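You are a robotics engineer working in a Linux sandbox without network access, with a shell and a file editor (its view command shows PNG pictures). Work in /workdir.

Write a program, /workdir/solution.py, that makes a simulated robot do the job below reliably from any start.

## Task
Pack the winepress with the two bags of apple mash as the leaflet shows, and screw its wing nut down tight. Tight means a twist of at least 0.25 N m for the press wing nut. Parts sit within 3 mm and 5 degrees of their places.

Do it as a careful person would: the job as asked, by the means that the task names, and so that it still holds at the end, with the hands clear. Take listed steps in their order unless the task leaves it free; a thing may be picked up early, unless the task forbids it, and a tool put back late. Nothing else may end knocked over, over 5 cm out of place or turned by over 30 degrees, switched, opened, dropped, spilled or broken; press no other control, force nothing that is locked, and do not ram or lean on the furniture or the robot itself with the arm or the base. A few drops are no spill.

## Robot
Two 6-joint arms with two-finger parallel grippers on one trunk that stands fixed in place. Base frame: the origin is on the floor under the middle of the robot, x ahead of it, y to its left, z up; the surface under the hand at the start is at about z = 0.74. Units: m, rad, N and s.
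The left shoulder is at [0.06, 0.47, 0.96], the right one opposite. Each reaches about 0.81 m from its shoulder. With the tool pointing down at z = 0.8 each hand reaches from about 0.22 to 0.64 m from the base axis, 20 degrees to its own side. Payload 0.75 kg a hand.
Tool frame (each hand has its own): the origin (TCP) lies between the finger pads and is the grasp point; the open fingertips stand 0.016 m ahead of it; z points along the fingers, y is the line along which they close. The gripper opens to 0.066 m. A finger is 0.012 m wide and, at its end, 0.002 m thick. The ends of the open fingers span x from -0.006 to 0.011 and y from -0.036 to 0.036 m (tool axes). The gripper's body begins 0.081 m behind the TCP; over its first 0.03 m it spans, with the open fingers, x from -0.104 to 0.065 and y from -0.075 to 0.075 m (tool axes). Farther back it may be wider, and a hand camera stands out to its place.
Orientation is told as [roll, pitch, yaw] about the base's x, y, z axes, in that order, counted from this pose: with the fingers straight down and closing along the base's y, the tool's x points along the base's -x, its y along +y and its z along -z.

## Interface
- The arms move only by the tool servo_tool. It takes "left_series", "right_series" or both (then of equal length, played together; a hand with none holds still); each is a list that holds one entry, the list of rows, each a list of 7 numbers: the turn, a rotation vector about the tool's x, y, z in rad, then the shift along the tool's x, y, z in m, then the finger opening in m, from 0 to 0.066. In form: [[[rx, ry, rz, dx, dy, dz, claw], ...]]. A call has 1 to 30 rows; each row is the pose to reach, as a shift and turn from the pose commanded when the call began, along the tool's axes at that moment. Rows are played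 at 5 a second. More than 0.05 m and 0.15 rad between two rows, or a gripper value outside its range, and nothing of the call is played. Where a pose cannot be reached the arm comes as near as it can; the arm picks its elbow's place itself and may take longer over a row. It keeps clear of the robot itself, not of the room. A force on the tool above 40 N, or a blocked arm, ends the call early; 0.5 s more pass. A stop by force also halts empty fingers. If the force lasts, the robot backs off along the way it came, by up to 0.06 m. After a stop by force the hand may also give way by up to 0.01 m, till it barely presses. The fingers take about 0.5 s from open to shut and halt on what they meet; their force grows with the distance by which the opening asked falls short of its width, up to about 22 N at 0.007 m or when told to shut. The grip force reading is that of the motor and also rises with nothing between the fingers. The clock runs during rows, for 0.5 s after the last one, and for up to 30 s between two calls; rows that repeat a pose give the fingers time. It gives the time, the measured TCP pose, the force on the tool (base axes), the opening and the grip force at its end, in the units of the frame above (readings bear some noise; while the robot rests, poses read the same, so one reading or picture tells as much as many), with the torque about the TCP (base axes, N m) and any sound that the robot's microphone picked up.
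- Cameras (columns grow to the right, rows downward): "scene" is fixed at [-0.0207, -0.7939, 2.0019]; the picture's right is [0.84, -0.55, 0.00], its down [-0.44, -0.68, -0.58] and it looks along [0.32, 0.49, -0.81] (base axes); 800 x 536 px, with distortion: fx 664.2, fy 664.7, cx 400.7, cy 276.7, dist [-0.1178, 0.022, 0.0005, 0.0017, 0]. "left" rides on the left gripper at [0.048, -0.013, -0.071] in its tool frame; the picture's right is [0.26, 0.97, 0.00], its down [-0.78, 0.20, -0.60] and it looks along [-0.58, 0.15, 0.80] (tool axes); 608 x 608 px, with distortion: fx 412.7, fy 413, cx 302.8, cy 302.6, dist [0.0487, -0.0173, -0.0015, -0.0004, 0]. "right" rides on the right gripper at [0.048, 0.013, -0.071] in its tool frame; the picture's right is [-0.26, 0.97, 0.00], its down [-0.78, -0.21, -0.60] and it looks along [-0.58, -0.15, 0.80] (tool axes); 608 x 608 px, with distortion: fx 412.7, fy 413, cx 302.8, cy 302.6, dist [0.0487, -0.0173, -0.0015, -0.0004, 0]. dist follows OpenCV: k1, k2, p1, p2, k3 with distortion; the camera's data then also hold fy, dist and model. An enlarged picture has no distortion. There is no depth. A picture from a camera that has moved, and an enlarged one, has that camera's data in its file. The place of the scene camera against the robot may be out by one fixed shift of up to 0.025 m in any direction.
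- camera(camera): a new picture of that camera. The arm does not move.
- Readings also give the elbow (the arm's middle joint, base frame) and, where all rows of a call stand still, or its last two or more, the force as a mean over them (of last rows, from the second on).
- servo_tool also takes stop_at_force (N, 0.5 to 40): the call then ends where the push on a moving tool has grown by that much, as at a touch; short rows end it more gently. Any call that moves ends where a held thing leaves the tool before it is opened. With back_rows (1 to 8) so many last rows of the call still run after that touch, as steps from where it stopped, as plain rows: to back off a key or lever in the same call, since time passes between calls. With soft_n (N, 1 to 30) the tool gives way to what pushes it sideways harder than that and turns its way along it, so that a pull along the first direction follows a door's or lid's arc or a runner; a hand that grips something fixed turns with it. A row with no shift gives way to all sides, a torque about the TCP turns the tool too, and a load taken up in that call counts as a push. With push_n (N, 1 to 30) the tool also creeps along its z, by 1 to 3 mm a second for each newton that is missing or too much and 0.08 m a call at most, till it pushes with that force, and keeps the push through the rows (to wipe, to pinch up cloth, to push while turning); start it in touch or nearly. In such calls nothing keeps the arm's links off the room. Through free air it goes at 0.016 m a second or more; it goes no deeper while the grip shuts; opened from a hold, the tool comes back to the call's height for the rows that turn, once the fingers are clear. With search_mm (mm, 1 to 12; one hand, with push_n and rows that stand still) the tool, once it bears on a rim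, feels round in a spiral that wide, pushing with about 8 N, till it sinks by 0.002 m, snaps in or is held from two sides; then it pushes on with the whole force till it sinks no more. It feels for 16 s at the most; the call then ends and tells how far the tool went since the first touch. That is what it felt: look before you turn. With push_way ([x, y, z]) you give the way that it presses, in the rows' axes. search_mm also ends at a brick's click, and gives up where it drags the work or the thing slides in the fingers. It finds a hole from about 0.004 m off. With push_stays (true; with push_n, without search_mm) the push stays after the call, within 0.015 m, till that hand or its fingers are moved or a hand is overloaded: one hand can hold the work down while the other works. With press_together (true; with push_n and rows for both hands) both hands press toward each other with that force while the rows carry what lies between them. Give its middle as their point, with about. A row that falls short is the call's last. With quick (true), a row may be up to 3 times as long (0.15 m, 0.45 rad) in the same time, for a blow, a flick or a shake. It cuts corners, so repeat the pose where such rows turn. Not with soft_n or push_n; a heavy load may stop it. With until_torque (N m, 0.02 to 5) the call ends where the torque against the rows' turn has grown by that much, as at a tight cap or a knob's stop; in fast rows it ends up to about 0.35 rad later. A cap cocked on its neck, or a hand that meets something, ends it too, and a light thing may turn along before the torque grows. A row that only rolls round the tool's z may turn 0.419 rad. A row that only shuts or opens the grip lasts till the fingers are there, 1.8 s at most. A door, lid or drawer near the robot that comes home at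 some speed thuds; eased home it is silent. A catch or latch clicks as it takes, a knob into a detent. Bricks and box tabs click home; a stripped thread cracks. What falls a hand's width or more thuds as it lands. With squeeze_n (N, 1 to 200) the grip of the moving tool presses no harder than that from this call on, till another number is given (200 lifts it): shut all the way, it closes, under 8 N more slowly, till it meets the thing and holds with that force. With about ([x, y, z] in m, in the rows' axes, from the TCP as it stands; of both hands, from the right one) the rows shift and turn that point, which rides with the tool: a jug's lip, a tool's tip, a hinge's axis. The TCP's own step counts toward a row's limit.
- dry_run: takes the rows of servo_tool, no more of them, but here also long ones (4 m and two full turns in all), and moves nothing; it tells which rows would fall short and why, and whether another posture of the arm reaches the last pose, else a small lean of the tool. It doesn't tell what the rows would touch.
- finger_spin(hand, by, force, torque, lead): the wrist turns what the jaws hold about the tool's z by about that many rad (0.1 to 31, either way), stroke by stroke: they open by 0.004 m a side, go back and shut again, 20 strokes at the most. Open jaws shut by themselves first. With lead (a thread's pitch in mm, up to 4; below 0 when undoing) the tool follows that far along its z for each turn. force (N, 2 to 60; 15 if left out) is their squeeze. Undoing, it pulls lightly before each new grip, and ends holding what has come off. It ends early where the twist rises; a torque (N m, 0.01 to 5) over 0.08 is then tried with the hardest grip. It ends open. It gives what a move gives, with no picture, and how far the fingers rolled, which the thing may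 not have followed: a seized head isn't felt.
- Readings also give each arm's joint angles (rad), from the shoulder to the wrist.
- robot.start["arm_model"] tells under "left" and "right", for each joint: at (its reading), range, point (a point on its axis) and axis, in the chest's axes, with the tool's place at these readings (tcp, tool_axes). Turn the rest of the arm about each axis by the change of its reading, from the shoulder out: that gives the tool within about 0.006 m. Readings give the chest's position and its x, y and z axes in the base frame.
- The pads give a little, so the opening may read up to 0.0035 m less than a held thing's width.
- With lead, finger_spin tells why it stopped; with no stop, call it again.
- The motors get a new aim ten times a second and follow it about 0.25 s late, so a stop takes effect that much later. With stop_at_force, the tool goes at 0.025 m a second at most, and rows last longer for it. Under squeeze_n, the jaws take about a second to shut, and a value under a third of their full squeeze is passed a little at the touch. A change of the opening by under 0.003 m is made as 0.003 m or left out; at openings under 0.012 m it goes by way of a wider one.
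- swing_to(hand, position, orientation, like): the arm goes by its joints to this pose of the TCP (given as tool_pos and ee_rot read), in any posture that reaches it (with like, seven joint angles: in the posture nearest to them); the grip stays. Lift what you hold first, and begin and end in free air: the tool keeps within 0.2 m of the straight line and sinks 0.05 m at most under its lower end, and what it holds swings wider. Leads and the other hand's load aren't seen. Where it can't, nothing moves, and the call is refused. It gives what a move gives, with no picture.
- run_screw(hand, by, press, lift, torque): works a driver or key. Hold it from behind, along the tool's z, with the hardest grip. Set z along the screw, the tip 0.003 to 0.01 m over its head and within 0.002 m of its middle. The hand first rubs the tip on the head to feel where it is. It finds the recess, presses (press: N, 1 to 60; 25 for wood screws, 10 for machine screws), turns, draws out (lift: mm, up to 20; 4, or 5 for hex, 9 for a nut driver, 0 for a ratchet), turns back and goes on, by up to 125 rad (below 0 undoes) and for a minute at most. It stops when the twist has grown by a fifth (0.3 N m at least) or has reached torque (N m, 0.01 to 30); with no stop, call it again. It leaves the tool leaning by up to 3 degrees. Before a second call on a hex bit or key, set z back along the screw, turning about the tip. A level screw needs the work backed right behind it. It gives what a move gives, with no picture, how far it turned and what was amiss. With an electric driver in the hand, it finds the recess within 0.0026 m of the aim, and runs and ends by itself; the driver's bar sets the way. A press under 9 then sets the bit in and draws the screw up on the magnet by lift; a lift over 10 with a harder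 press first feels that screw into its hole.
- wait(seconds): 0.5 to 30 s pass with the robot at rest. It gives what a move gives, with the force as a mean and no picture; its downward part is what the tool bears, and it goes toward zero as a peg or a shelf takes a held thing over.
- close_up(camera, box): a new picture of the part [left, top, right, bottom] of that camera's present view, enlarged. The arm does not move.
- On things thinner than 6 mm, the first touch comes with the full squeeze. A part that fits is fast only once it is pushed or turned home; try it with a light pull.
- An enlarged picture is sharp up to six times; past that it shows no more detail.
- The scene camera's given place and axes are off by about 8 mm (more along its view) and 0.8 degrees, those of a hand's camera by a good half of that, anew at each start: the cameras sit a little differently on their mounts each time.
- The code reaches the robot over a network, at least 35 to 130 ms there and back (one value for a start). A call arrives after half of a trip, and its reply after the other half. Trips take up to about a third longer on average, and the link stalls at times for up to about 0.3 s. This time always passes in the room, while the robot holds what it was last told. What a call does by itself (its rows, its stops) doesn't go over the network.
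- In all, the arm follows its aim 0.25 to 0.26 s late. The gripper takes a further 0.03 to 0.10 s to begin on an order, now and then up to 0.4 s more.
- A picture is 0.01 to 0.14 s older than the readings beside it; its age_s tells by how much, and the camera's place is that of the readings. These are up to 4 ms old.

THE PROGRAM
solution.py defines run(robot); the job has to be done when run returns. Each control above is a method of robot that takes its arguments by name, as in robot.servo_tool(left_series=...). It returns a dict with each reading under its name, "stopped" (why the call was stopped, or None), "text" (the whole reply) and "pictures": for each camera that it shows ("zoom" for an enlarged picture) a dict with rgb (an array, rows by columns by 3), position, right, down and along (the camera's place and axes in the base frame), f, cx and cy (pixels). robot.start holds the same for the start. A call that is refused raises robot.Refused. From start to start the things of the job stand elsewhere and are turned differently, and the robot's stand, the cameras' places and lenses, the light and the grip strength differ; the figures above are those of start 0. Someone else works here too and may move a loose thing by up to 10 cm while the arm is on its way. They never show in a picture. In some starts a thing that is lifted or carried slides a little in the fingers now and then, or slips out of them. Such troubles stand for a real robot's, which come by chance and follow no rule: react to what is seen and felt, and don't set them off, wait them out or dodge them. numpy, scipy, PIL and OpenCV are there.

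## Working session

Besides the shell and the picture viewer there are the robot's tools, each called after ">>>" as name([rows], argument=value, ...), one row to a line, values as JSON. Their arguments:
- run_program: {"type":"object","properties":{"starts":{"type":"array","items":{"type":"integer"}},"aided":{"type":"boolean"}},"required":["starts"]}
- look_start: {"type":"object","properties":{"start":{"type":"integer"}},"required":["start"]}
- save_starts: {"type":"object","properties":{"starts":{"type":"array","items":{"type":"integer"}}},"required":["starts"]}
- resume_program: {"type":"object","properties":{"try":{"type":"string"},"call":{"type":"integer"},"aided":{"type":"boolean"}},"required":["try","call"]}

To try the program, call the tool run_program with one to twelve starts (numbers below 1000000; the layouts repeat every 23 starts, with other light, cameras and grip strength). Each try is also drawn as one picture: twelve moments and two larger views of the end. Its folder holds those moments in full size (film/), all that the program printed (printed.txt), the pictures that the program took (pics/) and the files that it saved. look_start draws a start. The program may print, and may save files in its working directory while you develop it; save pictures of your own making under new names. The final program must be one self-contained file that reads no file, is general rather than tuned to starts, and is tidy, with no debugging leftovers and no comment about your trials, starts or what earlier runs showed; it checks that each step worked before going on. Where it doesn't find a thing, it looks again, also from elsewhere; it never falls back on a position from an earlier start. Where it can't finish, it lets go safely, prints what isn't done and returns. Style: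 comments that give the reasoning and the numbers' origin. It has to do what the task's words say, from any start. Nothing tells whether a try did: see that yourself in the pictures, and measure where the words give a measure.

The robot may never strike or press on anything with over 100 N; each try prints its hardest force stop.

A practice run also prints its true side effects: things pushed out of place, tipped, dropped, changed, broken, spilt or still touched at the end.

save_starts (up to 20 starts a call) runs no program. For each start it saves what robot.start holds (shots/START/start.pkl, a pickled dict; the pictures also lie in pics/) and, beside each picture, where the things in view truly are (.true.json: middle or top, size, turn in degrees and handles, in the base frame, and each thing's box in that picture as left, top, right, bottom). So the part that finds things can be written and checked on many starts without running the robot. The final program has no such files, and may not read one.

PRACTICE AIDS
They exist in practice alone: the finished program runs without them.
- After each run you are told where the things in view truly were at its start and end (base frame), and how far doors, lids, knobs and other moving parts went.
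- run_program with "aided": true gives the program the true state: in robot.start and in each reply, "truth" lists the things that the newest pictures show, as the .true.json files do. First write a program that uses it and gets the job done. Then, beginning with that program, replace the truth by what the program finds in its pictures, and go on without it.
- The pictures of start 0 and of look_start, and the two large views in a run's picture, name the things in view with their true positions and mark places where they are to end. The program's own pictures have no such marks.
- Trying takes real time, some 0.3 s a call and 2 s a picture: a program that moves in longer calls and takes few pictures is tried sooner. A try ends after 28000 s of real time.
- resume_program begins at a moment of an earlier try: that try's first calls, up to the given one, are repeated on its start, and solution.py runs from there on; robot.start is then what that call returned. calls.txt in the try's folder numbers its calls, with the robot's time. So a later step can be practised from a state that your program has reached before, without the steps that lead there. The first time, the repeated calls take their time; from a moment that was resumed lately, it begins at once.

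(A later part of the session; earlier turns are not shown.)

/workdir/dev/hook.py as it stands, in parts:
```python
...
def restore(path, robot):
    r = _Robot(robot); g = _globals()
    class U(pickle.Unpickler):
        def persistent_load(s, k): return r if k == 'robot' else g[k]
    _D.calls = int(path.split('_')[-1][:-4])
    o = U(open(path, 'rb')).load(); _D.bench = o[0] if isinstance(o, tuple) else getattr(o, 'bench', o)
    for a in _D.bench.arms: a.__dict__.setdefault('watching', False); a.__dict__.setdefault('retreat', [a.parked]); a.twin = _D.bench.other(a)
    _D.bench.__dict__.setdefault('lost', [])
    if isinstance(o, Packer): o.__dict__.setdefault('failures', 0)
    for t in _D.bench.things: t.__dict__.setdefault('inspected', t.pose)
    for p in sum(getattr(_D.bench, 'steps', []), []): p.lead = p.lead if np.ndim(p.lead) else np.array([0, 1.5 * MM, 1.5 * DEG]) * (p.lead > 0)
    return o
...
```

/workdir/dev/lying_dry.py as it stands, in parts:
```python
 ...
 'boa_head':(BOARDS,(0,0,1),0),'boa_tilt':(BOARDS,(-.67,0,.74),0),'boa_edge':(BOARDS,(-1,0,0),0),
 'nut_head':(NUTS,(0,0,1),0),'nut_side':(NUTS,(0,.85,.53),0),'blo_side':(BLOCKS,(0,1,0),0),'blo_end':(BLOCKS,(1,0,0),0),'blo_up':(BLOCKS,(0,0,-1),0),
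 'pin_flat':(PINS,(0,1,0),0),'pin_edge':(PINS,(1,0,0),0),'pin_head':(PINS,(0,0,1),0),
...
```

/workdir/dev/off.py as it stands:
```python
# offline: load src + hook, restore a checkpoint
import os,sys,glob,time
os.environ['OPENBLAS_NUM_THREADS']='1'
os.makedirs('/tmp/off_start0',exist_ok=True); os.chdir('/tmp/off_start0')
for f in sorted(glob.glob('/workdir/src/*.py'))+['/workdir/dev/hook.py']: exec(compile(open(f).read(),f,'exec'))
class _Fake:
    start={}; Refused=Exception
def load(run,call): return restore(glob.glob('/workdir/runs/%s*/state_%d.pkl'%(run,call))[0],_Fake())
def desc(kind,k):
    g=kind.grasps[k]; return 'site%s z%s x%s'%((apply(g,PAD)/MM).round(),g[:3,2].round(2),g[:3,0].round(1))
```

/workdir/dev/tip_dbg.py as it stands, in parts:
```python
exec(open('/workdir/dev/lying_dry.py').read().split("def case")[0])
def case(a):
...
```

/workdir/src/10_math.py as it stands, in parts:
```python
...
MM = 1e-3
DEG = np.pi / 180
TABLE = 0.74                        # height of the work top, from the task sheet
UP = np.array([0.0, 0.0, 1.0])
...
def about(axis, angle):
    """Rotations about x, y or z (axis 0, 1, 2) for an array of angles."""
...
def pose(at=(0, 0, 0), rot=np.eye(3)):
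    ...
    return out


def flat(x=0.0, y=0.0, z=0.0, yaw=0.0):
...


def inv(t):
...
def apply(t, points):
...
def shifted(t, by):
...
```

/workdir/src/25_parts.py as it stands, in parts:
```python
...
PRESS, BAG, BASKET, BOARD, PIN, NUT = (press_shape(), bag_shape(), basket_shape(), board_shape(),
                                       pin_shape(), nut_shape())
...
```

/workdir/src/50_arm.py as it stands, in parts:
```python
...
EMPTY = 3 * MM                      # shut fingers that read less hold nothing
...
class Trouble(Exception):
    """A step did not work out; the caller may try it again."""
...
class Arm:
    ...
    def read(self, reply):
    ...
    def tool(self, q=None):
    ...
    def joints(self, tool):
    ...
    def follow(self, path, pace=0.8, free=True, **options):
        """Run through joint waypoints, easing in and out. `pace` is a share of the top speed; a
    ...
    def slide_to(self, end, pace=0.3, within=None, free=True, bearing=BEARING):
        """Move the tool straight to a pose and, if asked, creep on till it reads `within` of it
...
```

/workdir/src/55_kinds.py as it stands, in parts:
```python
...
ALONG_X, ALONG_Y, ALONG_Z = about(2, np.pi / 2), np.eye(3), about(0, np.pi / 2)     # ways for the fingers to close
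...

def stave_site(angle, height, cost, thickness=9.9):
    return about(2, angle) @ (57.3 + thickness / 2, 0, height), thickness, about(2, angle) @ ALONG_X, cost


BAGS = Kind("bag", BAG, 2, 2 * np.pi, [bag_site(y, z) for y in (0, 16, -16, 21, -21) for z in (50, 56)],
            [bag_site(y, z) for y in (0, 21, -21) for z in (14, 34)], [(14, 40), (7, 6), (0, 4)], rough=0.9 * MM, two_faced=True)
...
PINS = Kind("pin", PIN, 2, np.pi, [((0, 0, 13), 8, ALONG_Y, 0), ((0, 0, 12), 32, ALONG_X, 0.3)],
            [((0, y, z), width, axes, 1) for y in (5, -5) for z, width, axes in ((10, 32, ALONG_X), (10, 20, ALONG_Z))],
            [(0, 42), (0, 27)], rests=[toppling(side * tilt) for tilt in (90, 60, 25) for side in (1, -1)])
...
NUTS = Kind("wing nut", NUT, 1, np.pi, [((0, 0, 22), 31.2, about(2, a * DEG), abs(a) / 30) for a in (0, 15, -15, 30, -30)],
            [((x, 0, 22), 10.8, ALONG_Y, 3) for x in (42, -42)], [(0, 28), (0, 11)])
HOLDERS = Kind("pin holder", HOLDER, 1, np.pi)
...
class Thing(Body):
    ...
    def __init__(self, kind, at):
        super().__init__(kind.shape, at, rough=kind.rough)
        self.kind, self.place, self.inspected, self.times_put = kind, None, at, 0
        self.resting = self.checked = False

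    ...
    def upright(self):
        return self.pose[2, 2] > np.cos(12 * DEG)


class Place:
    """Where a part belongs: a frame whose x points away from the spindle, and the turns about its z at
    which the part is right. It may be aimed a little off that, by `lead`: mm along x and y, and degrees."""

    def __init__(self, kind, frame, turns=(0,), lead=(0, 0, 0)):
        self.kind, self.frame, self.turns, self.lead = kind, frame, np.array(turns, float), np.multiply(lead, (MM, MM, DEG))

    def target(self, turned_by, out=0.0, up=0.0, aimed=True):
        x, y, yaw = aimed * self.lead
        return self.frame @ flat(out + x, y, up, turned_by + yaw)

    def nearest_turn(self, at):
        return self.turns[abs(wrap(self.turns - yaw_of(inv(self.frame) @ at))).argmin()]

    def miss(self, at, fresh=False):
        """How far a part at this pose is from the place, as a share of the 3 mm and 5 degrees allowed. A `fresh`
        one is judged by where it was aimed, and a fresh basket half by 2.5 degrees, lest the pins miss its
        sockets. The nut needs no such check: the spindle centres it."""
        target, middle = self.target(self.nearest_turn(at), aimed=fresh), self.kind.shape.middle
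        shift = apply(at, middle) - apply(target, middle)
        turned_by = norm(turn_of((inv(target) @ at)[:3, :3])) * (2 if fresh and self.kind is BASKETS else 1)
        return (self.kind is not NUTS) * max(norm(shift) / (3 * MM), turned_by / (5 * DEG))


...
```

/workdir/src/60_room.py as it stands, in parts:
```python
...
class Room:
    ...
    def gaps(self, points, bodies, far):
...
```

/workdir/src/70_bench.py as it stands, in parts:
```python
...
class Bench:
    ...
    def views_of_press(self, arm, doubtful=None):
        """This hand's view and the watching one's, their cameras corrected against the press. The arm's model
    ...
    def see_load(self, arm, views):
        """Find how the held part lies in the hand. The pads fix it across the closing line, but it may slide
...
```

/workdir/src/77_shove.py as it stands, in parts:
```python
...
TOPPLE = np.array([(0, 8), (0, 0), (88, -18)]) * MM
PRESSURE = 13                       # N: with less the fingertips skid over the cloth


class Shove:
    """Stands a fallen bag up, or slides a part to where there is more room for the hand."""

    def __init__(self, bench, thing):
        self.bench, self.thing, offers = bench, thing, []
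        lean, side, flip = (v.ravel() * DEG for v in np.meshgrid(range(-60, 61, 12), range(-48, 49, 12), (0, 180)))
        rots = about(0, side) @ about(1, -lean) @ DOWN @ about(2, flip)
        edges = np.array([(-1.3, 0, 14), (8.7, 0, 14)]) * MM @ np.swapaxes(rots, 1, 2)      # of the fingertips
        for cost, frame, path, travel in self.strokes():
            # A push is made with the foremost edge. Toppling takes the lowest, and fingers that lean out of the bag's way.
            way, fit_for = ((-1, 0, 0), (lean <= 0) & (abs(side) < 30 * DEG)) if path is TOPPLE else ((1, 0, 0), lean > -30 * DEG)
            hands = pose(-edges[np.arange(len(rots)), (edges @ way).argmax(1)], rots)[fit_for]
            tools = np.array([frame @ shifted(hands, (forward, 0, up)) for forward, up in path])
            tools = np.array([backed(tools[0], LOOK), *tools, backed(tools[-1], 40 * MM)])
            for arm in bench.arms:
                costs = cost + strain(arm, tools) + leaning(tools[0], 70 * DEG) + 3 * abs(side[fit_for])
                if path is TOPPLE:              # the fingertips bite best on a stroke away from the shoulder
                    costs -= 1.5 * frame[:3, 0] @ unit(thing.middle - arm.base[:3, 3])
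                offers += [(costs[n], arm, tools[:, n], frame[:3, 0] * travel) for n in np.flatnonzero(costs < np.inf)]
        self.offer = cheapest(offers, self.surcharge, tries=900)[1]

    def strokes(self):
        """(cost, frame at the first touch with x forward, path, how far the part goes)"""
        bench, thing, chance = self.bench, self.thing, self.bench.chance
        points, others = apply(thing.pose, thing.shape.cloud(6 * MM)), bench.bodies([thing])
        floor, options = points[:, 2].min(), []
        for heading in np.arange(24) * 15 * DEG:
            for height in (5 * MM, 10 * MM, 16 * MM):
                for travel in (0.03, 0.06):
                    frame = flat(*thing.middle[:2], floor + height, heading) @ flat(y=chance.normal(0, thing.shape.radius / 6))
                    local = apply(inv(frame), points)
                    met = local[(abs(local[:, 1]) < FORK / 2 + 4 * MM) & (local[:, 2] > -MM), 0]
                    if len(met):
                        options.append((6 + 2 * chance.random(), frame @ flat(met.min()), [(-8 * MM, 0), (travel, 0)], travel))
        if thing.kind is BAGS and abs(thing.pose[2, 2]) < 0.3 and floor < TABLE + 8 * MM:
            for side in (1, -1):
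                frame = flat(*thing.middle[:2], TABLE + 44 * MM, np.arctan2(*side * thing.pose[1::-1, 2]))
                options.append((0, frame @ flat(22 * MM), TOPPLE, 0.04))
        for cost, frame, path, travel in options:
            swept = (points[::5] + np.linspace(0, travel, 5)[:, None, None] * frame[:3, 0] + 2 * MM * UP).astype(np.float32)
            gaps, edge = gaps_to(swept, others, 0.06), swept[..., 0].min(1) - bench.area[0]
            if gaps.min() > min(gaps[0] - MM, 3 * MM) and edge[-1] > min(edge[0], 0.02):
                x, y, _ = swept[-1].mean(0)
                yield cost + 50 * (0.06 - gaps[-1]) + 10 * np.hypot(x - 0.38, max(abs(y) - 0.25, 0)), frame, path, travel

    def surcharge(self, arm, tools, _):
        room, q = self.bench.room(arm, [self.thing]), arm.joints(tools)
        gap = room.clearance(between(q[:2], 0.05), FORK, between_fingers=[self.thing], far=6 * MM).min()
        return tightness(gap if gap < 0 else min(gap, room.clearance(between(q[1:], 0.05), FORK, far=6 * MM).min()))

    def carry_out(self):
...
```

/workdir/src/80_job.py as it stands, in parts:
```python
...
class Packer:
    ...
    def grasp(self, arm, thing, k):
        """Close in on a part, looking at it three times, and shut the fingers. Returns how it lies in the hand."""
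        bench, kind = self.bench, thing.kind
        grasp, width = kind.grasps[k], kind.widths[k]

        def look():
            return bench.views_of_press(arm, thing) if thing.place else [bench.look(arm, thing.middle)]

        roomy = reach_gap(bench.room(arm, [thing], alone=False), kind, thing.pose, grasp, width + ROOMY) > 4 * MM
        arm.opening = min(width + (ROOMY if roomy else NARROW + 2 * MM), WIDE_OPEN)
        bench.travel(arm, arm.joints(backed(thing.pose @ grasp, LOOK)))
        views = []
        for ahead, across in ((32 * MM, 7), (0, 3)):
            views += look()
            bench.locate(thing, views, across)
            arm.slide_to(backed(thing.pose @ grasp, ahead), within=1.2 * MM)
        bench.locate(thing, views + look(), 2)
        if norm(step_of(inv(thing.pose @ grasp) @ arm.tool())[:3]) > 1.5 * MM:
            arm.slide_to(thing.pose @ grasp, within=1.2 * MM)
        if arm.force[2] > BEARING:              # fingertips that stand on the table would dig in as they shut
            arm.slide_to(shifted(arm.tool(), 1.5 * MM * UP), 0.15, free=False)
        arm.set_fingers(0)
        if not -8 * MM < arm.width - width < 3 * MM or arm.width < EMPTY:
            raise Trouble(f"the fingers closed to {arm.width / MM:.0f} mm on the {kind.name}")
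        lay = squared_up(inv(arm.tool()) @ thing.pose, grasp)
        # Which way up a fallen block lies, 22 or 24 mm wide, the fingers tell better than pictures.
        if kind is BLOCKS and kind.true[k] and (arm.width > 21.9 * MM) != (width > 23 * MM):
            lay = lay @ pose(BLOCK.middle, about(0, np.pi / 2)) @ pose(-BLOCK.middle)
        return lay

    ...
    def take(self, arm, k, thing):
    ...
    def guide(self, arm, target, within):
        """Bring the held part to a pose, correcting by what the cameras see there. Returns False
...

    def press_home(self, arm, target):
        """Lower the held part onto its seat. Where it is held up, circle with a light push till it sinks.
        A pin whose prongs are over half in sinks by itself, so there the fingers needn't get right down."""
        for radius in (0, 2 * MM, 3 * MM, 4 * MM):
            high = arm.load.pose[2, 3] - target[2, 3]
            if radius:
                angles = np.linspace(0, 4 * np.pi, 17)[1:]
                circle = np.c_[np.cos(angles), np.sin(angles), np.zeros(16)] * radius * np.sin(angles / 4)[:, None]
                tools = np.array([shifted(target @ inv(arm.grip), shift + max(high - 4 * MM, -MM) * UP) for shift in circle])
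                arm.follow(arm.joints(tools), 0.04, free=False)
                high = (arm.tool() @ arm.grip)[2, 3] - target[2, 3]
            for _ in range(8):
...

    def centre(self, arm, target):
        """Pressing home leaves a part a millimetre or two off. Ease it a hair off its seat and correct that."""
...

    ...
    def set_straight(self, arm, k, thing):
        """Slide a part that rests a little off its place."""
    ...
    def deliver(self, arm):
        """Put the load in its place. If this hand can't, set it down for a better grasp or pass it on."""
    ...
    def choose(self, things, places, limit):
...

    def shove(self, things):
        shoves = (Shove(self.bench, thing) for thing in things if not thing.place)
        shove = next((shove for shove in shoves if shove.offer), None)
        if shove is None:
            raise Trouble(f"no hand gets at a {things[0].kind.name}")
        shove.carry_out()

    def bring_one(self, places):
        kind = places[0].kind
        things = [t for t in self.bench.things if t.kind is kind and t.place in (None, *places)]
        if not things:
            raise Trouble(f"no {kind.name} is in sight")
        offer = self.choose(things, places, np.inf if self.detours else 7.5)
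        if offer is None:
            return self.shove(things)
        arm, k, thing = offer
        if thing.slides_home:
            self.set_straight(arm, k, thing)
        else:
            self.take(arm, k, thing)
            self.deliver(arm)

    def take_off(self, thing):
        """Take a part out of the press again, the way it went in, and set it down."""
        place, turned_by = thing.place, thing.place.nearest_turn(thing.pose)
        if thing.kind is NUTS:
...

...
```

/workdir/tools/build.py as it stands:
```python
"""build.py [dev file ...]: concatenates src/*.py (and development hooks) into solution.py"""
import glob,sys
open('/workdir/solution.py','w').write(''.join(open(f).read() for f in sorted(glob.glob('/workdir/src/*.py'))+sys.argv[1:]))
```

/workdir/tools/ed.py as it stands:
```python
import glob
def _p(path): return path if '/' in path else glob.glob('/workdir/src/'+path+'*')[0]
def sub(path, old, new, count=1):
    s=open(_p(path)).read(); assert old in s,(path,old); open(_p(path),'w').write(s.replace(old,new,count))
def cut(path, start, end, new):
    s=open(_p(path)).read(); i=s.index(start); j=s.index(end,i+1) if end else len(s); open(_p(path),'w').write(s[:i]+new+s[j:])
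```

```bash
cd /workdir && python3 - <<'E'
import sys; sys.path.insert(0,'/workdir/tools')
from ed import *
cut('80','    def press_home(self','    def centre(self','''    def lower(self, arm, target):
        """Lower the held part by 5 mm at a time, which pushes it lightly, till it is held up. Returns whether
        it is home. A pin whose prongs are over half in sinks by itself, so there the fingers needn't get right down."""
        high = (arm.tool() @ arm.grip)[2, 3] - target[2, 3]
        for _ in range(8):
            arm.slide_to(shifted(target, max(high - 5 * MM, -MM) * UP) @ inv(arm.grip), 0.15, free=False)
            before, high = high, (arm.tool() @ arm.grip)[2, 3] - target[2, 3]
            if before < 4 * MM or before - high < 2 * MM:
                break
        self.bench.see_load(arm, self.bench.views_of_press(arm))
        return arm.load.pose[2, 3] - target[2, 3] < (10 if arm.load.kind is PINS else 4.5) * MM

    def press_home(self, arm, target):
        """Where the part is held up, circle with a light push; if that doesn't sink it, ease it off and line it up anew."""
        angles = np.linspace(0, 4 * np.pi, 17)[1:]
        loops = np.c_[np.cos(angles), np.sin(angles), np.zeros(16)] * np.sin(angles / 4)[:, None]
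        for radius in (2 * MM, 3 * MM, 3 * MM, 4 * MM):
            if self.lower(arm, target):
                return
            pushed = max(arm.load.pose[2, 3] - target[2, 3] - 4 * MM, -MM) * UP
            arm.follow(arm.joints(np.array([shifted(target, pushed + shift) for shift in radius * loops]) @ inv(arm.grip)), 0.04, free=False)
            if self.lower(arm, target):
                return
            self.guide(arm, shifted(target, (arm.load.pose[2, 3] - target[2, 3] + 3 * MM) * UP), 0.7 * MM)
        raise Trouble(f"the {arm.load.kind.name} does not go home")

''')
sub('80','''arm.width < EMPTY:
            raise Trouble(f"the fingers closed''','''arm.width < EMPTY:
            thing.fumbles += 1
            raise Trouble(f"the fingers closed''')
cut('80','    def shove(self','    def take_off(self','''    def shove(self, things):
        """Shove the first of these that a hand gets at. Returns whether there was one."""
        shoves = (Shove(self.bench, thing) for thing in things if not thing.place)
        shove = next((shove for shove in shoves if shove.offer), None)
        if shove:
            shove.carry_out()
        return shove is not None

    def bring_one(self, places):
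        kind = places[0].kind
        things = [t for t in self.bench.things if t.kind is kind and t.place in (None, *places)]
        if not things:
            raise Trouble(f"no {kind.name} is in sight")
        if self.shove(t for t in things if t.fumbles > 2 or kind is NUTS and t.on_its_side):
            return
        offer = self.choose(things, places, np.inf if self.detours else 7.5)
        if offer and offer[2].slides_home:
            self.set_straight(*offer)
        elif offer:
            self.take(*offer)
            self.deliver(offer[0])
        elif not self.shove(things):
            raise Trouble(f"no hand gets at a {kind.name}")

''')
sub('55','''self.kind, self.place, self.inspected, self.times_put = kind, None, at, 0
''','''self.kind, self.place, self.inspected = kind, None, at
        self.times_put = self.fumbles = 0
''')
sub('55','''        return self.pose[2, 2] > np.cos(12 * DEG)
''','''        return self.pose[2, 2] > np.cos(12 * DEG)

    @property
    def on_its_side(self):
        return abs(self.pose[2, 2]) < 0.6 and apply(self.pose, self.shape.corners)[:, 2].min() < TABLE + 8 * MM
''')
sub('55','[((x, 0, 22), 10.8, ALONG_Y, 3) for x in (42, -42)]','[((x, 0, 22), 13, ALONG_Y, 3) for x in (42, -42)]')
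sub('77','''PRESSURE = 13                       # N: with less the fingertips skid over the cloth
''','''PRESSURE = 13                       # N: with less the fingertips skid over the cloth
# A nut on its side leans back on its hub. Pushed from there at the top of its flange, it comes upright
# and flops onto the flange after about 55 mm; the path rises so that the hub passes under the fingertips.
FLOP = np.array([(-14, 0), (68, 5)]) * MM
''')
sub('77','"""Stands a fallen bag up, or slides','"""Rights a fallen bag or nut, or slides')
sub('77','''            hands = pose(''','''            if path is FLOP:
                fit_for = (abs(lean - 6 * DEG) < 20 * DEG) & (abs(side) < 30 * DEG)
            hands = pose(''')
sub('77','if thing.kind is BAGS and abs(thing.pose[2, 2]) < 0.3 and floor < TABLE + 8 * MM:','if thing.kind is BAGS and thing.on_its_side:')
sub('77','''        for cost, frame, path, travel in options:''','''        if thing.kind is NUTS and thing.on_its_side:
            top = max(apply(thing.pose, NUT.corners[NUT.corners[:, 2] < 4 * MM]), key=lambda corner: corner[2])
            for aside in (0, 15 * DEG, -15 * DEG, 30 * DEG, -30 * DEG):
                frame = flat(*(top - 9 * MM * UP), np.arctan2(*-thing.pose[1::-1, 2]) + aside)
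                options.append((3 * abs(aside), frame, FLOP, 0.06))
        for cost, frame, path, travel in options:''')
sub('dev/hook.py',"t.__dict__.setdefault('inspected', t.pose)","t.__dict__.setdefault('inspected', t.pose); t.__dict__.setdefault('fumbles', 0)")
E
sed -n 1,80p dev/plan_dry.py; cat > /tmp/t.py <<'E'
exec(open('/workdir/dev/off.py').read()); note=print
P=load('037_start224',1772); b=P.bench; nut=[t for t in b.things if t.kind is NUTS][0]; print(nut.pose, nut.on_its_side,b.press.pose[:3,3],[(t.kind.name,t.middle) for t in b.things if not t.place])
s=Shove(b,nut); print(s.offer[1][:,:3,3])
E
python3 /tmp/t.py
```

```text
exec(open('/workdir/dev/off.py').read()); os.chdir('/workdir'); note=lambda *a:None
import multiprocessing as mp
class R: pass
LIMIT=float(os.environ.get('LIMIT',7.5))
apply_m=lambda T,m:T[:,:3,:3]@m+T[:,:3,3]
KK={k.shape:k for k in KINDS+(PINS,)}
LEAF={2:(711,-18,-7),3:(737,-153,5),4:(698,-110,-3),5:(723,65,5),6:(805,-77,1),7:(692,-151,-4),8:(733,-127,-3),9:(759,-36,8),10:(722,-88,8),11:(699,-46,5),13:(747,-84,0),14:(704,-162,-10),15:(723,-85,10),16:(771,32,-7),17:(765,-86,8),18:(680,-50,-5)}
def bench_of(s):
    st,T=start_of(s); r=R(); r.start=st; r.Refused=Exception; b=Bench(r); px,py=_PP[s]
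    for a in b.arms: a.q=a.goal=a.parked
    b.area=np.array([px-.225,px+.525,py-.675,py+.675]); b.press=Body(PRESS,flat(px,py,TABLE)); L=LEAF.get(s,(px*1e3+260,py*1e3,0)); b.fixtures=[b.press,Body(LEAFLET,flat(L[0]*MM,L[1]*MM,TABLE,L[2]*DEG))]
    b.things=[Thing(KK[k],P) for k,P in (true_pose(t) for t in T if t['name'] in KIND)]
    b.detours=0; return b
def bring(b,op,out,tilts):
    kind=op[0].kind; pl=Planner(b,[t for t in b.things if t.kind is kind and not t.place],op); o=pl.pick(np.inf if b.detours else LIMIT); tag=''
    if o and pl.meant: tag='=%.0f'%min(c+0.5*pick_strain(a,kind,(o[2].pose@kind.grasps[k])[None])[0]+pl.place_cost(a,k,p,t)+pl.pick_cost(a,k,o[2]) for c,a,k,p,t in pl.endings if a is o[0] and k==o[1] and p is pl.meant)
    if o is None:
        t=pl.things[0]; s=Shove(b,t)
        if not s.offer: raise Trouble('no grasp')
        tip=len(s.offer[1])>4; out.append('    %s%.0f'%('TIP' if tip else 'PUSH',np.arccos(-s.offer[1][0][2,2])/DEG)); t.pose=shifted(t.pose,s.offer[2])
        if tip: t.pose=flat(*(t.middle-.015*unit(s.offer[2]))[:2],TABLE,np.arctan2(*s.offer[2][1::-1])+np.pi*(t.pose[2,0]<0))@pose(-BAG.middle*(1,1,0))
        return
    arm,k,thing=o
    def grab(arm,k):
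        arm.opening=kind.widths[k]+ROOMY; n1=len(b.room(arm,alone=False).route(arm.joints(backed(thing.pose@kind.grasps[k],LOOK))))
        arm.load=thing; arm.grip=inv(kind.grasps[k]); arm.width=kind.widths[k]; g=thing.pose@kind.grasps[k]
        out.append('%s %s%.0f%s'%(kind.name[:3],arm.name[0],np.arccos(-g[2,2])/DEG,'' if kind.true[k] else 'R')+tag); return n1
    def go(arm,entry):
        t1=time.time(); legs=b.room(arm,alone=False).route(arm.joints(entry@inv(arm.grip))); T=arm.tool(between([arm.goal,*legs],.03))@arm.grip
        tilts.append((np.arccos(T[:,2,2].min().clip(-1,1))/DEG,(T[:,2,3].max()-max(T[0,2,3],T[-1,2,3]))/MM,np.average(T[1:,2,3]-TABLE,weights=norm(np.diff(T[:,:3,3],axis=0)))/MM,(apply_m(T,arm.load.shape.middle)[:,0].min()-b.area[0])/MM,len(legs),10*(time.time()-t1))); arm.q=arm.goal=legs[-1]
    grab(arm,k); arm.q=arm.goal=arm.joints(shifted(thing.pose,lift_of(kind)*UP)@kind.grasps[k])
    for _ in range(4):
        o=pl.place(arm)
        if o: go(arm,o[0].target(o[1],*kind.way[0])); thing.pose=o[0].target(o[1]); thing.place=o[0]; b.detours=0; break
        b.detours+=1; P,F=next((P for P in ((pl.stopover(arm,*r),r[1]) for r in kind.rests) if P[0] is not None),(None,None))
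        if P is not None: go(arm,shifted(P,LIFT*UP)); thing.pose=P@F; out[-1]+=' FERRY'+('%.0f'%(np.arccos(P[2,2])/DEG) if kind is PINS else ''); break
        m=pl.meeting(arm)
        if m is None: raise Trouble('no meeting')
        go(arm,m[0]); thing.pose=m[0]; out[-1]+=' HAND z%.2f'%(m[0][2,3]-TABLE); taker=b.other(arm); grab(taker,m[1]); taker.q=taker.goal=taker.joints(m[0]@kind.grasps[m[1]])
        arm.goal=arm.q=arm.joints(backed(arm.tool(),LOOK)); arm.load=None; b.room(arm,alone=False).route(arm.parked); arm.q=arm.goal=arm.parked; arm=taker
    arm.load=None; arm.q=arm.goal=arm.parked
def dry(s):
    b=bench_of(s); out=[]; t0=time.time(); tilts=[]
    try:
      for places in leaflet_steps(b.press.pose):
        for it in range(8):
            op=[p for p in places if not any(t.place is p for t in b.things)]
            if op: bring(b,op,out,tilts)
      c=Crank(b,[t for t in b.things if t.kind is NUTS][0],1); out.append('crank %s%.0f'%(c.arm.name[0],np.arccos(-c.rot[2,2])/DEG))
    except Trouble as e: out.append('!!! %s'%e)
    return '%d %.0fs '%(s,time.time()-t0)+'; '.join(out),tilts
if __name__=='__main__':
    with mp.Pool(2) as pool: Rs=pool.map(dry,list(map(int,sys.argv[1:])) or range(20),1)
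    for line,_ in Rs: print(line)
    print('tilt, extra height, mean height, edge, legs, time*10; percentiles 0 10 50 75 90 100',np.percentile(np.array(sum((t for _,t in Rs),[])),(0,10,50,75,90,100),axis=0).round().T)
[[-0.62  0.44 -0.65  0.41]
 [ 0.7  -0.07 -0.71 -0.27]
 [-0.36 -0.9  -0.26  0.77]
 [ 0.    0.    0.    1.  ]] True [ 0.5  -0.12  0.74] [('pin holder', array([ 0.39, -0.35,  0.76])), ('wing nut', array([ 0.4 , -0.28,  0.77]))]
SHOVE wing nut [ 0.4  -0.28  0.77] ('right', 'travel', array([0.05, 0.03, 0.  ]), 'z', array([ 0.18,  0.11, -0.98]), 'n', 4)
[[ 0.38 -0.29  0.88]
 [ 0.39 -0.28  0.81]
 [ 0.46 -0.24  0.82]
 [ 0.45 -0.24  0.86]]
```

```bash
cd /workdir && cat dev/resume.txt; echo /workdir/runs/037_start224/state_1772.pkl > dev/resume.txt; python3 tools/build.py dev/hook.py; sed -n '1770,1774p' runs/037_start224/calls.txt
```

```text
/workdir/runs/031_start6901/state_131.pkl
1770 2502.5 s camera
1771 2505.7 s servo_tool
1772 2505.7 s camera
1773 2512.9 s camera
1774 2519.4 s servo_tool
```

>>> resume_program(try="037_start224", call=1772)

```text
start 224: the program ran to its end; ended at 3094 s after 399 calls; force stops 0; side effects: none; picture: runs/038_start224/film.png
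truly, at the start (base frame, m): apple mash bag middle [0.341, 0.254, 0.774], turned 141.0 degrees; basket half middle [0.585, 0.056, 0.785], turned 48.0 degrees; locking pin middle [0.391, -0.302, 0.768], turned -103.0 degrees; press board middle [0.668, 0.24, 0.755], turned 101.0 degrees; press block middle [0.359, -0.458, 0.751], turned -15.0 degrees; press block middle [0.684, -0.214, 0.751], turned 114.0 degrees; apple mash bag middle [0.36, -0.022, 0.774], turned -173.0 degrees; basket half middle [0.665, -0.416, 0.785], turned 168.0 degrees; locking pin middle [0.38, -0.352, 0.768], turned -103.0 degrees; press board middle [0.549, 0.213, 0.755], turned 45.0 degrees; press block middle [0.365, -0.174, 0.751], turned -90.0 degrees; press block middle [0.504, -0.422, 0.751], turned 3.0 degrees; press wing nut middle [0.538, -0.228, 0.757], turned 156.0 degrees; pin holder middle [0.385, -0.327, 0.755], turned -103.0 degrees
truly, at the end (base frame, m): apple mash bag middle [0.47, -0.1, 0.838], turned 89.0 degrees; basket half middle [0.465, -0.1, 0.841], turned 90.0 degrees; locking pin middle [0.501, -0.176, 0.884], turned 90.0 degrees; press board middle [0.53, -0.099, 0.887], turned -90.0 degrees; press block middle [0.501, -0.071, 0.913], turned -180.0 degrees; press block middle [0.527, -0.098, 0.935], turned 92.0 degrees; apple mash bag middle [0.531, -0.101, 0.838], turned -89.0 degrees; basket half middle [0.536, -0.1, 0.841], turned -90.0 degrees; locking pin middle [0.501, -0.025, 0.884], turned 91.0 degrees; press board middle [0.471, -0.1, 0.887], turned 90.0 degrees; press block middle [0.471, -0.102, 0.935], turned 91.0 degrees; press block middle [0.5, -0.128, 0.913], turned -180.0 degrees; press wing nut middle [0.712, -0.122, 0.762], turned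 118.0 degrees
Trying again: no hand gets at a wing nut.
Trying again: no hand gets at a wing nut.
Trying again: no hand gets at a wing nut.
Trying again: no hand gets at a wing nut.
Trying again: no hand gets at a wing nut.
Trying again: no hand gets at a wing nut.
Trying again: no hand gets at a wing nut.
Trying again: no hand gets at a wing nut.
Trying again: no hand gets at a wing nut.
Trying again: no hand gets at a wing nut.
Trying again: no hand gets at a wing nut.
Trying again: no hand gets at a wing nut.
Trying again: no hand gets at a wing nut.
Trying again: no hand gets at a wing nut.
Trying again: no hand gets at a wing nut.
Trying again: no hand gets at a wing nut.
Trying again: no hand gets at a wing nut.
Trying again: no hand gets at a wing nut.
Stopping it did not work out after many tries
Not done: the wing nut is not tight.
```

```bash
cd /workdir && grep -vE "checkpoint|survey done|  load|calib" runs/038_start224/log.txt | head -90 | cut -c1-170
```

```text
[1773 0] SHOVE wing nut [ 0.4  -0.28  0.77] ('right', 'travel', array([0.05, 0.03, 0.  ]), 'z', array([ 0.18,  0.11, -0.98]), 'n', 4)
[1775 2509]   locate f1 wing nut 183 0.92 err ?
[1780 2514]   locate f2 wing nut 398 0.89 err ?
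[1784 2523] LOSE wing nut [ 0.45 -0.25  0.77]
[1784 2523] SHOVED [ 2.2  1.1 -1.3]
[1797 2546] EXAMINE [ 0.43 -0.26  0.76] 3
[1797 2546] MADE OUT f24 wing nut [ 0.43 -0.26  0.76] up [ 0.    0.87 -0.5 ] err ?
[1797 2546] SHOVE wing nut [ 0.43 -0.26  0.76] ('right', 'travel', array([ 0.06, -0.01,  0.  ]), 'z', array([ 0.02,  0.21, -0.98]), 'n', 4)
[1800 2557]   locate f25 wing nut 137 0.84 err ?
[1804 2561]   locate f26 wing nut 253 0.87 err ?
[1809 2571] LOSE wing nut [ 0.49 -0.26  0.76]
[1809 2571] SHOVED [ 0.9  0.6 -1.6]
[1825 2596] EXAMINE [ 0.5  -0.27  0.76] 3
[1825 2596] MADE OUT f51 wing nut [ 0.5  -0.27  0.76] up [ 0.    0.87 -0.5 ] err ?
[1825 2596] SHOVE wing nut [ 0.5  -0.27  0.76] ('right', 'travel', array([0.06, 0.01, 0.  ]), 'z', array([-0.02,  0.21, -0.98]), 'n', 4)
[1827 2606]   locate f52 wing nut 133 0.94 err ?
[1829 2608]   locate f53 wing nut 240 0.93 err ?
[1833 2617] LOSE wing nut [ 0.56 -0.26  0.76]
[1833 2617] SHOVED [-0.1  0.8 -1.8]
[1849 2650] EXAMINE [ 0.55 -0.26  0.76] 3
[1849 2650] MADE OUT f78 wing nut [ 0.55 -0.26  0.76] up [ 0.    0.87 -0.5 ] err ?
[1849 2650] SHOVE wing nut [ 0.55 -0.26  0.76] ('right', 'travel', array([0.05, 0.03, 0.  ]), 'z', array([ 0.08,  0.28, -0.96]), 'n', 4)
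[1852 2660]   locate f79 wing nut 152 0.94 err ?
[1855 2663]   locate f80 wing nut 295 0.93 err ?
[1859 2672] LOSE wing nut [ 0.6  -0.23  0.76]
[1859 2672] SHOVED [ 4.4  2.2 -0.9]
[1874 2697] EXAMINE [ 0.61 -0.22  0.76] 3
[1874 2697] MADE OUT f104 wing nut [ 0.61 -0.23  0.76] up [-0.01 -0.87 -0.5 ] err ?
[1874 2697] SHOVE wing nut [ 0.61 -0.23  0.76] ('right', 'travel', array([0.06, 0.01, 0.  ]), 'z', array([ 0.33,  0.44, -0.83]), 'n', 4)
[1877 2707]   locate f105 wing nut 176 0.93 err ?
[1879 2709]   locate f106 wing nut 346 0.92 err ?
[1882 2717] LOSE wing nut [ 0.67 -0.21  0.76]
[1882 2717] SHOVED [ 4.7  0.5 -1.9]
[1896 2740] EXAMINE [ 0.68 -0.21  0.76] 3
[1896 2740] MADE OUT f131 wing nut [ 0.68 -0.21  0.76] up [ 0.01 -0.87 -0.5 ] err ?
[1896 2740] SHOVE wing nut [ 0.68 -0.21  0.76] ('right', 'travel', array([0.02, 0.02, 0.  ]), 'z', array([ 0.42,  0.42, -0.81]), 'n', 4)
[1899 2751]   locate f132 wing nut 95 0.87 err ?
[1903 2755]   locate f133 wing nut 195 0.85 err ?
[1910 2765] LOSE wing nut [ 0.7  -0.19  0.76]
[1910 2765] SHOVED [ 5.3  1.  -1.4]
[1928 2804] EXAMINE [ 0.69 -0.2   0.76] 3
[1928 2804] MADE OUT f158 wing nut [ 0.69 -0.2   0.76] up [-0.    0.87 -0.5 ] err ?
[1928 2804] SHOVE wing nut [ 0.69 -0.2   0.76] ('right', 'travel', array([0.02, 0.02, 0.  ]), 'z', array([ 0.42,  0.42, -0.81]), 'n', 4)
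[1930 2810]   locate f159 wing nut 143 0.94 err ?
[1936 2816]   locate f160 wing nut 306 0.91 err ?
[1940 2824] LOSE wing nut [ 0.71 -0.18  0.76]
[1940 2824] SHOVED [ 5.8  1.9 -1.4]
[1955 2858] EXAMINE [ 0.7  -0.18  0.76] 3
[1955 2858] MADE OUT f185 wing nut [ 0.7  -0.18  0.76] up [ 0.01 -0.87 -0.5 ] err ?
[1955 2858] SHOVE wing nut [ 0.7  -0.18  0.76] ('right', 'travel', array([0.01, 0.03, 0.  ]), 'z', array([ 0.47,  0.48, -0.74]), 'n', 4)
[1957 2865]   locate f186 wing nut 121 0.96 err ?
[1962 2870]   locate f187 wing nut 274 0.92 err ?
[1966 2877] LOSE wing nut [ 0.71 -0.15  0.76]
[1966 2877] SHOVED [ 5.3  1.9 -2.2]
[1981 2911] EXAMINE [ 0.71 -0.17  0.76] 3
[1981 2911] MADE OUT f210 wing nut [ 0.71 -0.17  0.76] up [-0.01  0.87 -0.5 ] err ?
[1981 2911] SHOVE wing nut [ 0.71 -0.17  0.76] ('right', 'travel', array([-0.01,  0.03,  0.  ]), 'z', array([ 0.5 ,  0.35, -0.79]), 'n', 4)
[1983 2920]   locate f211 wing nut 110 0.96 err ?
[1986 2922]   locate f212 wing nut 221 0.95 err ?
[1990 2930] LOSE wing nut [ 0.7  -0.14  0.76]
[1990 2930] SHOVED [ 4.7  2.7 -1.5]
[2006 2957] EXAMINE [ 0.7  -0.15  0.76] 3
[2006 2957] MADE OUT f237 wing nut [ 0.7  -0.15  0.76] up [ 0.    0.87 -0.5 ] err ?
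[2006 2957] SHOVE wing nut [ 0.7  -0.15  0.76] ('right', 'travel', array([-0.01,  0.03,  0.  ]), 'z', array([ 0.51,  0.29, -0.81]), 'n', 4)
[2009 2966]   locate f238 wing nut 83 0.96 err ?
[2015 2971]   locate f239 wing nut 183 0.97 err ?
[2020 2981] LOSE wing nut [ 0.69 -0.13  0.76]
[2020 2981] SHOVED [ 4.8  2.9 -1.7]
[2036 3008] EXAMINE [ 0.7  -0.15  0.76] 3
[2036 3008] MADE OUT f264 wing nut [ 0.7  -0.15  0.76] up [-0.    0.87 -0.5 ] err ?
[2036 3008] SHOVE wing nut [ 0.7  -0.15  0.76] ('right', 'travel', array([0.03, 0.01, 0.  ]), 'z', array([ 0.51,  0.61, -0.61]), 'n', 4)
[2038 3019]   locate f265 wing nut 127 0.94 err ?
[2041 3022]   locate f266 wing nut 236 0.93 err ?
[2048 3032] LOSE wing nut [ 0.72 -0.13  0.76]
[2048 3032] SHOVED [ 4.7  1.3 -2.3]
[2064 3057] EXAMINE [ 0.72 -0.13  0.76] 3
[2064 3057] MADE OUT f291 wing nut [ 0.72 -0.14  0.76] up [-0.    0.87 -0.49] err ?
[2064 3057] SHOVE wing nut [ 0.72 -0.14  0.76] None
[2064 3057] SHOVE wing nut [ 0.72 -0.14  0.76] None
[2064 3057] TROUBLE f291 no hand gets at a wing nut
[2074 3072] SHOVE wing nut [ 0.72 -0.14  0.76] None
[2074 3072] SHOVE wing nut [ 0.72 -0.14  0.76] None
[2074 3072] TROUBLE f293 no hand gets at a wing nut
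[2080 3072] SHOVE wing nut [ 0.72 -0.14  0.76] None
[2080 3072] SHOVE wing nut [ 0.72 -0.14  0.76] None
[2080 3072] TROUBLE f295 no hand gets at a wing nut
[2086 3072] SHOVE wing nut [ 0.72 -0.14  0.76] None
[2086 3072] SHOVE wing nut [ 0.72 -0.14  0.76] None
[2086 3072] TROUBLE f297 no hand gets at a wing nut
[2092 3072] SHOVE wing nut [ 0.72 -0.14  0.76] None
```

View /workdir/runs/038_start224/film.png

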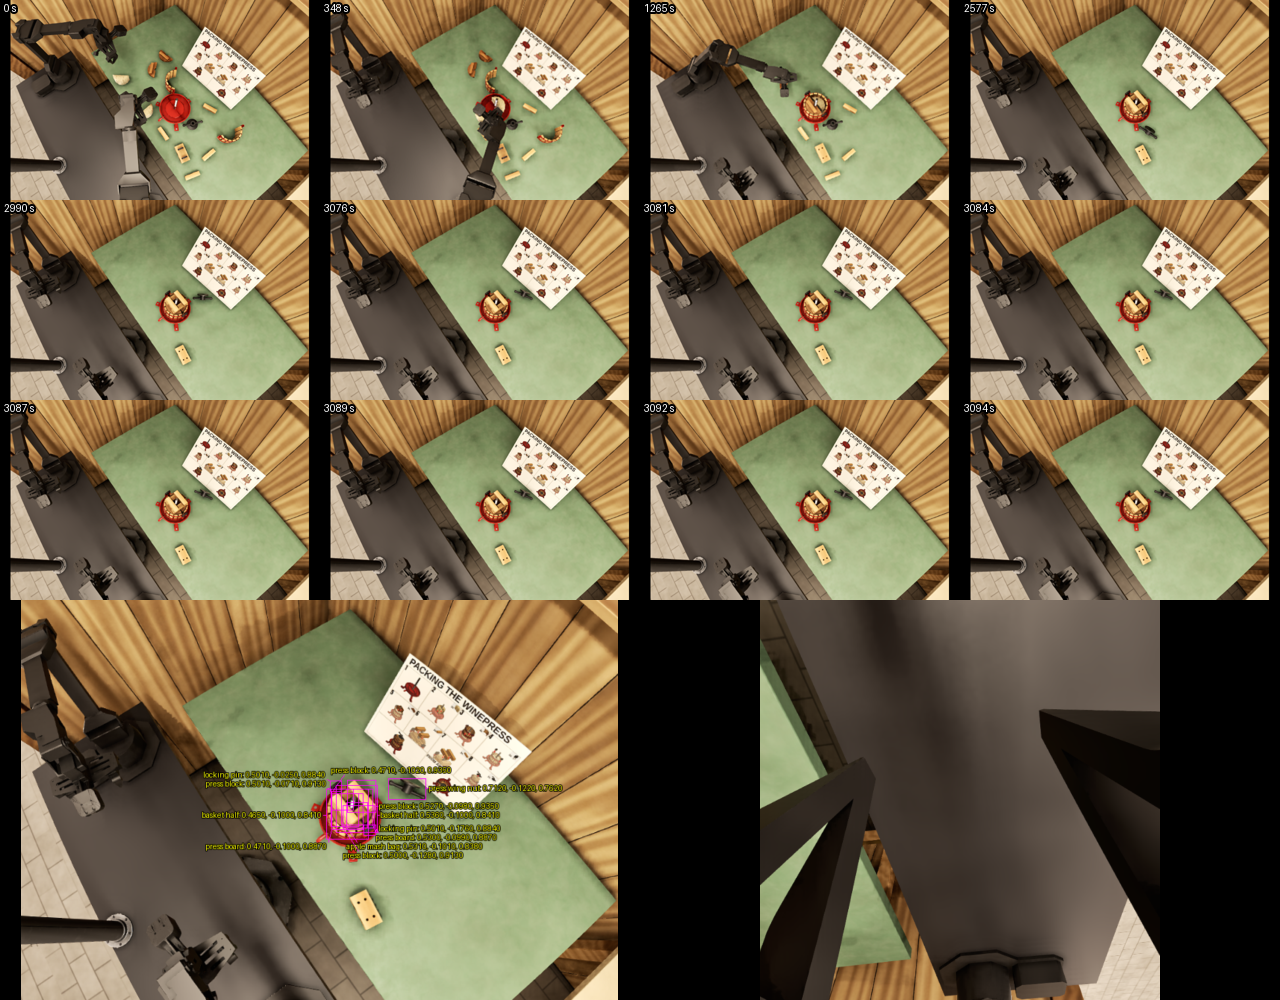

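```bash
cd /workdir && cp bak/11/77_shove.py src/77_shove.py && python3 - <<'E'
import sys; sys.path.insert(0,'/workdir/tools')
from ed import *
cut('55','''
    @property
    def on_its_side''','''

class Place''','')
sub('80','if t.fumbles > 2 or kind is NUTS and t.on_its_side)','if t.fumbles > 2)')
cut('77','''            if gaps.min() > min(''','''    def surcharge''','''            remote = np.hypot(swept.mean(1)[:, 0] - 0.38, np.maximum(abs(swept.mean(1)[:, 1]) - 0.25, 0))     # from easy reach
            if gaps.min() > min(gaps[0] - MM, 3 * MM) and edge[-1] > min(edge[0], 0.02) and remote[-1] < max(remote[0], 0.22):
                yield cost + 50 * (0.06 - gaps[-1]) + 10 * remote[-1], frame, path, travel

''')
sub('55','''def stave_site(''','''def flopping(tilt):
    """A nut held by the rim of its flange can't be set down level. Let go at a tilt, it falls about the opposite rim."""
    rim = np.array([0, -np.sign(tilt) * 34 * MM, 0])
    return about(0, tilt * DEG), pose(rim, about(0, -tilt * DEG)) @ pose(-rim)


def stave_site(''')
sub('55','''[((x, 0, 22), 13, ALONG_Y, 3) for x in (42, -42)], [(0, 28), (0, 11)])''','''[((x, 0, 22), 13, ALONG_Y, 5) for x in (42, -42)] + [((0, y, 2.8), 5.6, ALONG_Z, 1) for y in (27, -27)],
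            [(0, 28), (0, 11)], rests=[flopping(tilt) for tilt in (0, 45, -45)])''')
sub('dev/lying_dry.py',"'nut_side':(NUTS,(0,.85,.53),0)","'nut_side':(NUTS,(0,.87,.5),0)")
E
sed -n '/^class Thing/,/^class Place/p' src/55_kinds.py; python3 dev/lying_dry.py 16 nut_side nut_head
```

```text
class Thing(Body):
    """A loose part. `place` is the place in the press that it has been put to, if any, and `inspected`
    its pose there as last measured with care."""

    def __init__(self, kind, at):
        super().__init__(kind.shape, at, rough=kind.rough)
        self.kind, self.place, self.inspected = kind, None, at
        self.times_put = self.fumbles = 0
        self.resting = self.checked = False

    @property
    def middle(self):
        return apply(self.pose, self.shape.middle)

    @property
    def slides_home(self):
        return self.place is not None and self.resting and self.place.miss(self.pose) < 2

    @property
    def least_share(self):
        """Of its edges that must show for it to count as seen. A pin's head loses up to half in its own shadow."""
        return 0.4 if self.kind is PINS else 0.55

    @property
    def upright(self):
        return self.pose[2, 2] > np.cos(12 * DEG)


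class Place:
nut_side 0 L17 at [ 0.51 -0.23] r130: r71 HAND z0.15 l80 FERRY r20=0 11s
nut_side 1 L9 at [ 0.61 -0.24] r148: PUSH17 PUSH12 PUSH38 no grasp  FAIL 26s
nut_side 2 L16 at [ 0.57 -0.11] r132: PUSH24 PUSH36 PUSH38 no grasp  FAIL 7s
nut_side 3 L16 at [ 0.52 -0.36] r358: r31 FERRY r36=2 3s
nut_side 4 L14 at [ 0.45 -0.15] r102: no grasp  FAIL 14s
nut_side 5 L13 at [ 0.53 -0.26] r159: r35 FERRY r20=0 2s
nut_side 6 L8 at [ 0.5  -0.31] r165: r31 FERRY r20=0 3s
nut_side 7 L18 at [ 0.39 -0.18] r140: r30 FERRY r20=1 4s
nut_side 8 L14 at [ 0.45 -0.16] r114: r31 FERRY r20=1 3s
nut_side 9 L8 at [ 0.56 -0.24] r104: r31 FERRY r20=0 4s
nut_side 10 L15 at [ 0.5 -0.2] r111: no grasp  FAIL 14s
nut_side 11 L2 at [ 0.53 -0.24] r156: PUSH12 r64 FERRY r20=0 5s
nut_side 12 L12 at [ 0.36 -0.13] r147: r30 FERRY r20=0 4s
nut_side 13 L17 at [ 0.49 -0.22] r115: r64 FERRY r20=0 3s
nut_side 14 L3 at [ 0.52 -0.36] r261: r30 FERRY r20=0 4s
nut_side 15 L18 at [ 0.51 -0.14] r107: no grasp  FAIL 14s
nut_head 0 L17 at [ 0.51 -0.23] r130: r16 HAND z0.13 l99 FERRY r20=0 6s
nut_head 1 L9 at [ 0.61 -0.24] r148: r24 HAND z0.12 l92 FERRY r28=1 6s
nut_head 2 L16 at [ 0.57 -0.11] r132: r24 HAND z0.13 l38 8s
nut_head 3 L16 at [ 0.52 -0.36] r358: r0 HAND z0.13 l58 4s
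nut_head 4 L14 at [ 0.45 -0.15] r102: r16 HAND z0.20 l93 13s
nut_head 5 L13 at [ 0.53 -0.26] r159: r0 HAND z0.18 l109 FERRY r20=0 8s
nut_head 6 L8 at [ 0.5  -0.31] r165: r0 HAND z0.18 l109 FERRY r20=0 7s
nut_head 7 L18 at [ 0.46 -0.18] r126: r24 HAND z0.15 l112 8s
nut_head 8 L14 at [ 0.45 -0.16] r114: r16 HAND z0.13 l82 8s
nut_head 9 L8 at [ 0.56 -0.24] r104: PUSH24 PUSH38 no grasp  FAIL 40s
nut_head 10 L15 at [ 0.5 -0.2] r111: r0 HAND z0.15 l91 FERRY r20=0 11s
nut_head 11 L2 at [ 0.53 -0.24] r156: r0 HAND z0.15 l91 FERRY r20=0 14s
nut_head 12 L12 at [ 0.36 -0.13] r147: r8 HAND z0.22 l103 FERRY r20=0 4s
nut_head 13 L17 at [ 0.51 -0.2 ] r100: r24 HAND z0.18 l112 FERRY r20=0 16s
nut_head 14 L3 at [ 0.56 -0.16] r87: PUSH33 no grasp  FAIL 32s
nut_head 15 L18 at [ 0.51 -0.14] r107: PUSH24 PUSH36 no grasp  FAIL 37s
```

```bash
cd /workdir && python3 tools/build.py dev/hook.py
```

```text
(no output)
```

>>> resume_program(try="037_start224", call=1772)

```text
start 224: the program ran to its end; ended at 3016 s after 335 calls; force stops 0; side effects: none; picture: runs/039_start224/film.png
truly, at the start (base frame, m): apple mash bag middle [0.341, 0.254, 0.774], turned 141.0 degrees; basket half middle [0.585, 0.056, 0.785], turned 48.0 degrees; locking pin middle [0.391, -0.302, 0.768], turned -103.0 degrees; press board middle [0.668, 0.24, 0.755], turned 101.0 degrees; press block middle [0.359, -0.458, 0.751], turned -15.0 degrees; press block middle [0.684, -0.214, 0.751], turned 114.0 degrees; apple mash bag middle [0.36, -0.022, 0.774], turned -173.0 degrees; basket half middle [0.665, -0.416, 0.785], turned 168.0 degrees; locking pin middle [0.38, -0.352, 0.768], turned -103.0 degrees; press board middle [0.549, 0.213, 0.755], turned 45.0 degrees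; press block middle [0.365, -0.174, 0.751], turned -90.0 degrees; press block middle [0.504, -0.422, 0.751], turned 3.0 degrees; press wing nut middle [0.538, -0.228, 0.757], turned 156.0 degrees; pin holder middle [0.385, -0.327, 0.755], turned -103.0 degrees
truly, at the end (base frame, m): basket half middle [0.465, -0.1, 0.841], turned 90.0 degrees; locking pin middle [0.501, -0.176, 0.884], turned 90.0 degrees; press board middle [0.53, -0.1, 0.887], turned -90.0 degrees; press block middle [0.501, -0.071, 0.913], turned 179.0 degrees; press block middle [0.528, -0.099, 0.935], turned 91.0 degrees; apple mash bag middle [0.531, -0.101, 0.838], turned -89.0 degrees; basket half middle [0.536, -0.1, 0.841], turned -90.0 degrees; locking pin middle [0.501, -0.025, 0.884], turned 91.0 degrees; press board middle [0.471, -0.099, 0.887], turned 90.0 degrees; press block middle [0.471, -0.1, 0.935], turned 89.0 degrees; press block middle [0.499, -0.128, 0.913], turned 179.0 degrees; press wing nut middle [0.5, -0.1, 0.963], turned 40.0 degrees
The wing nut is tight, at about 0.41 N m.
```

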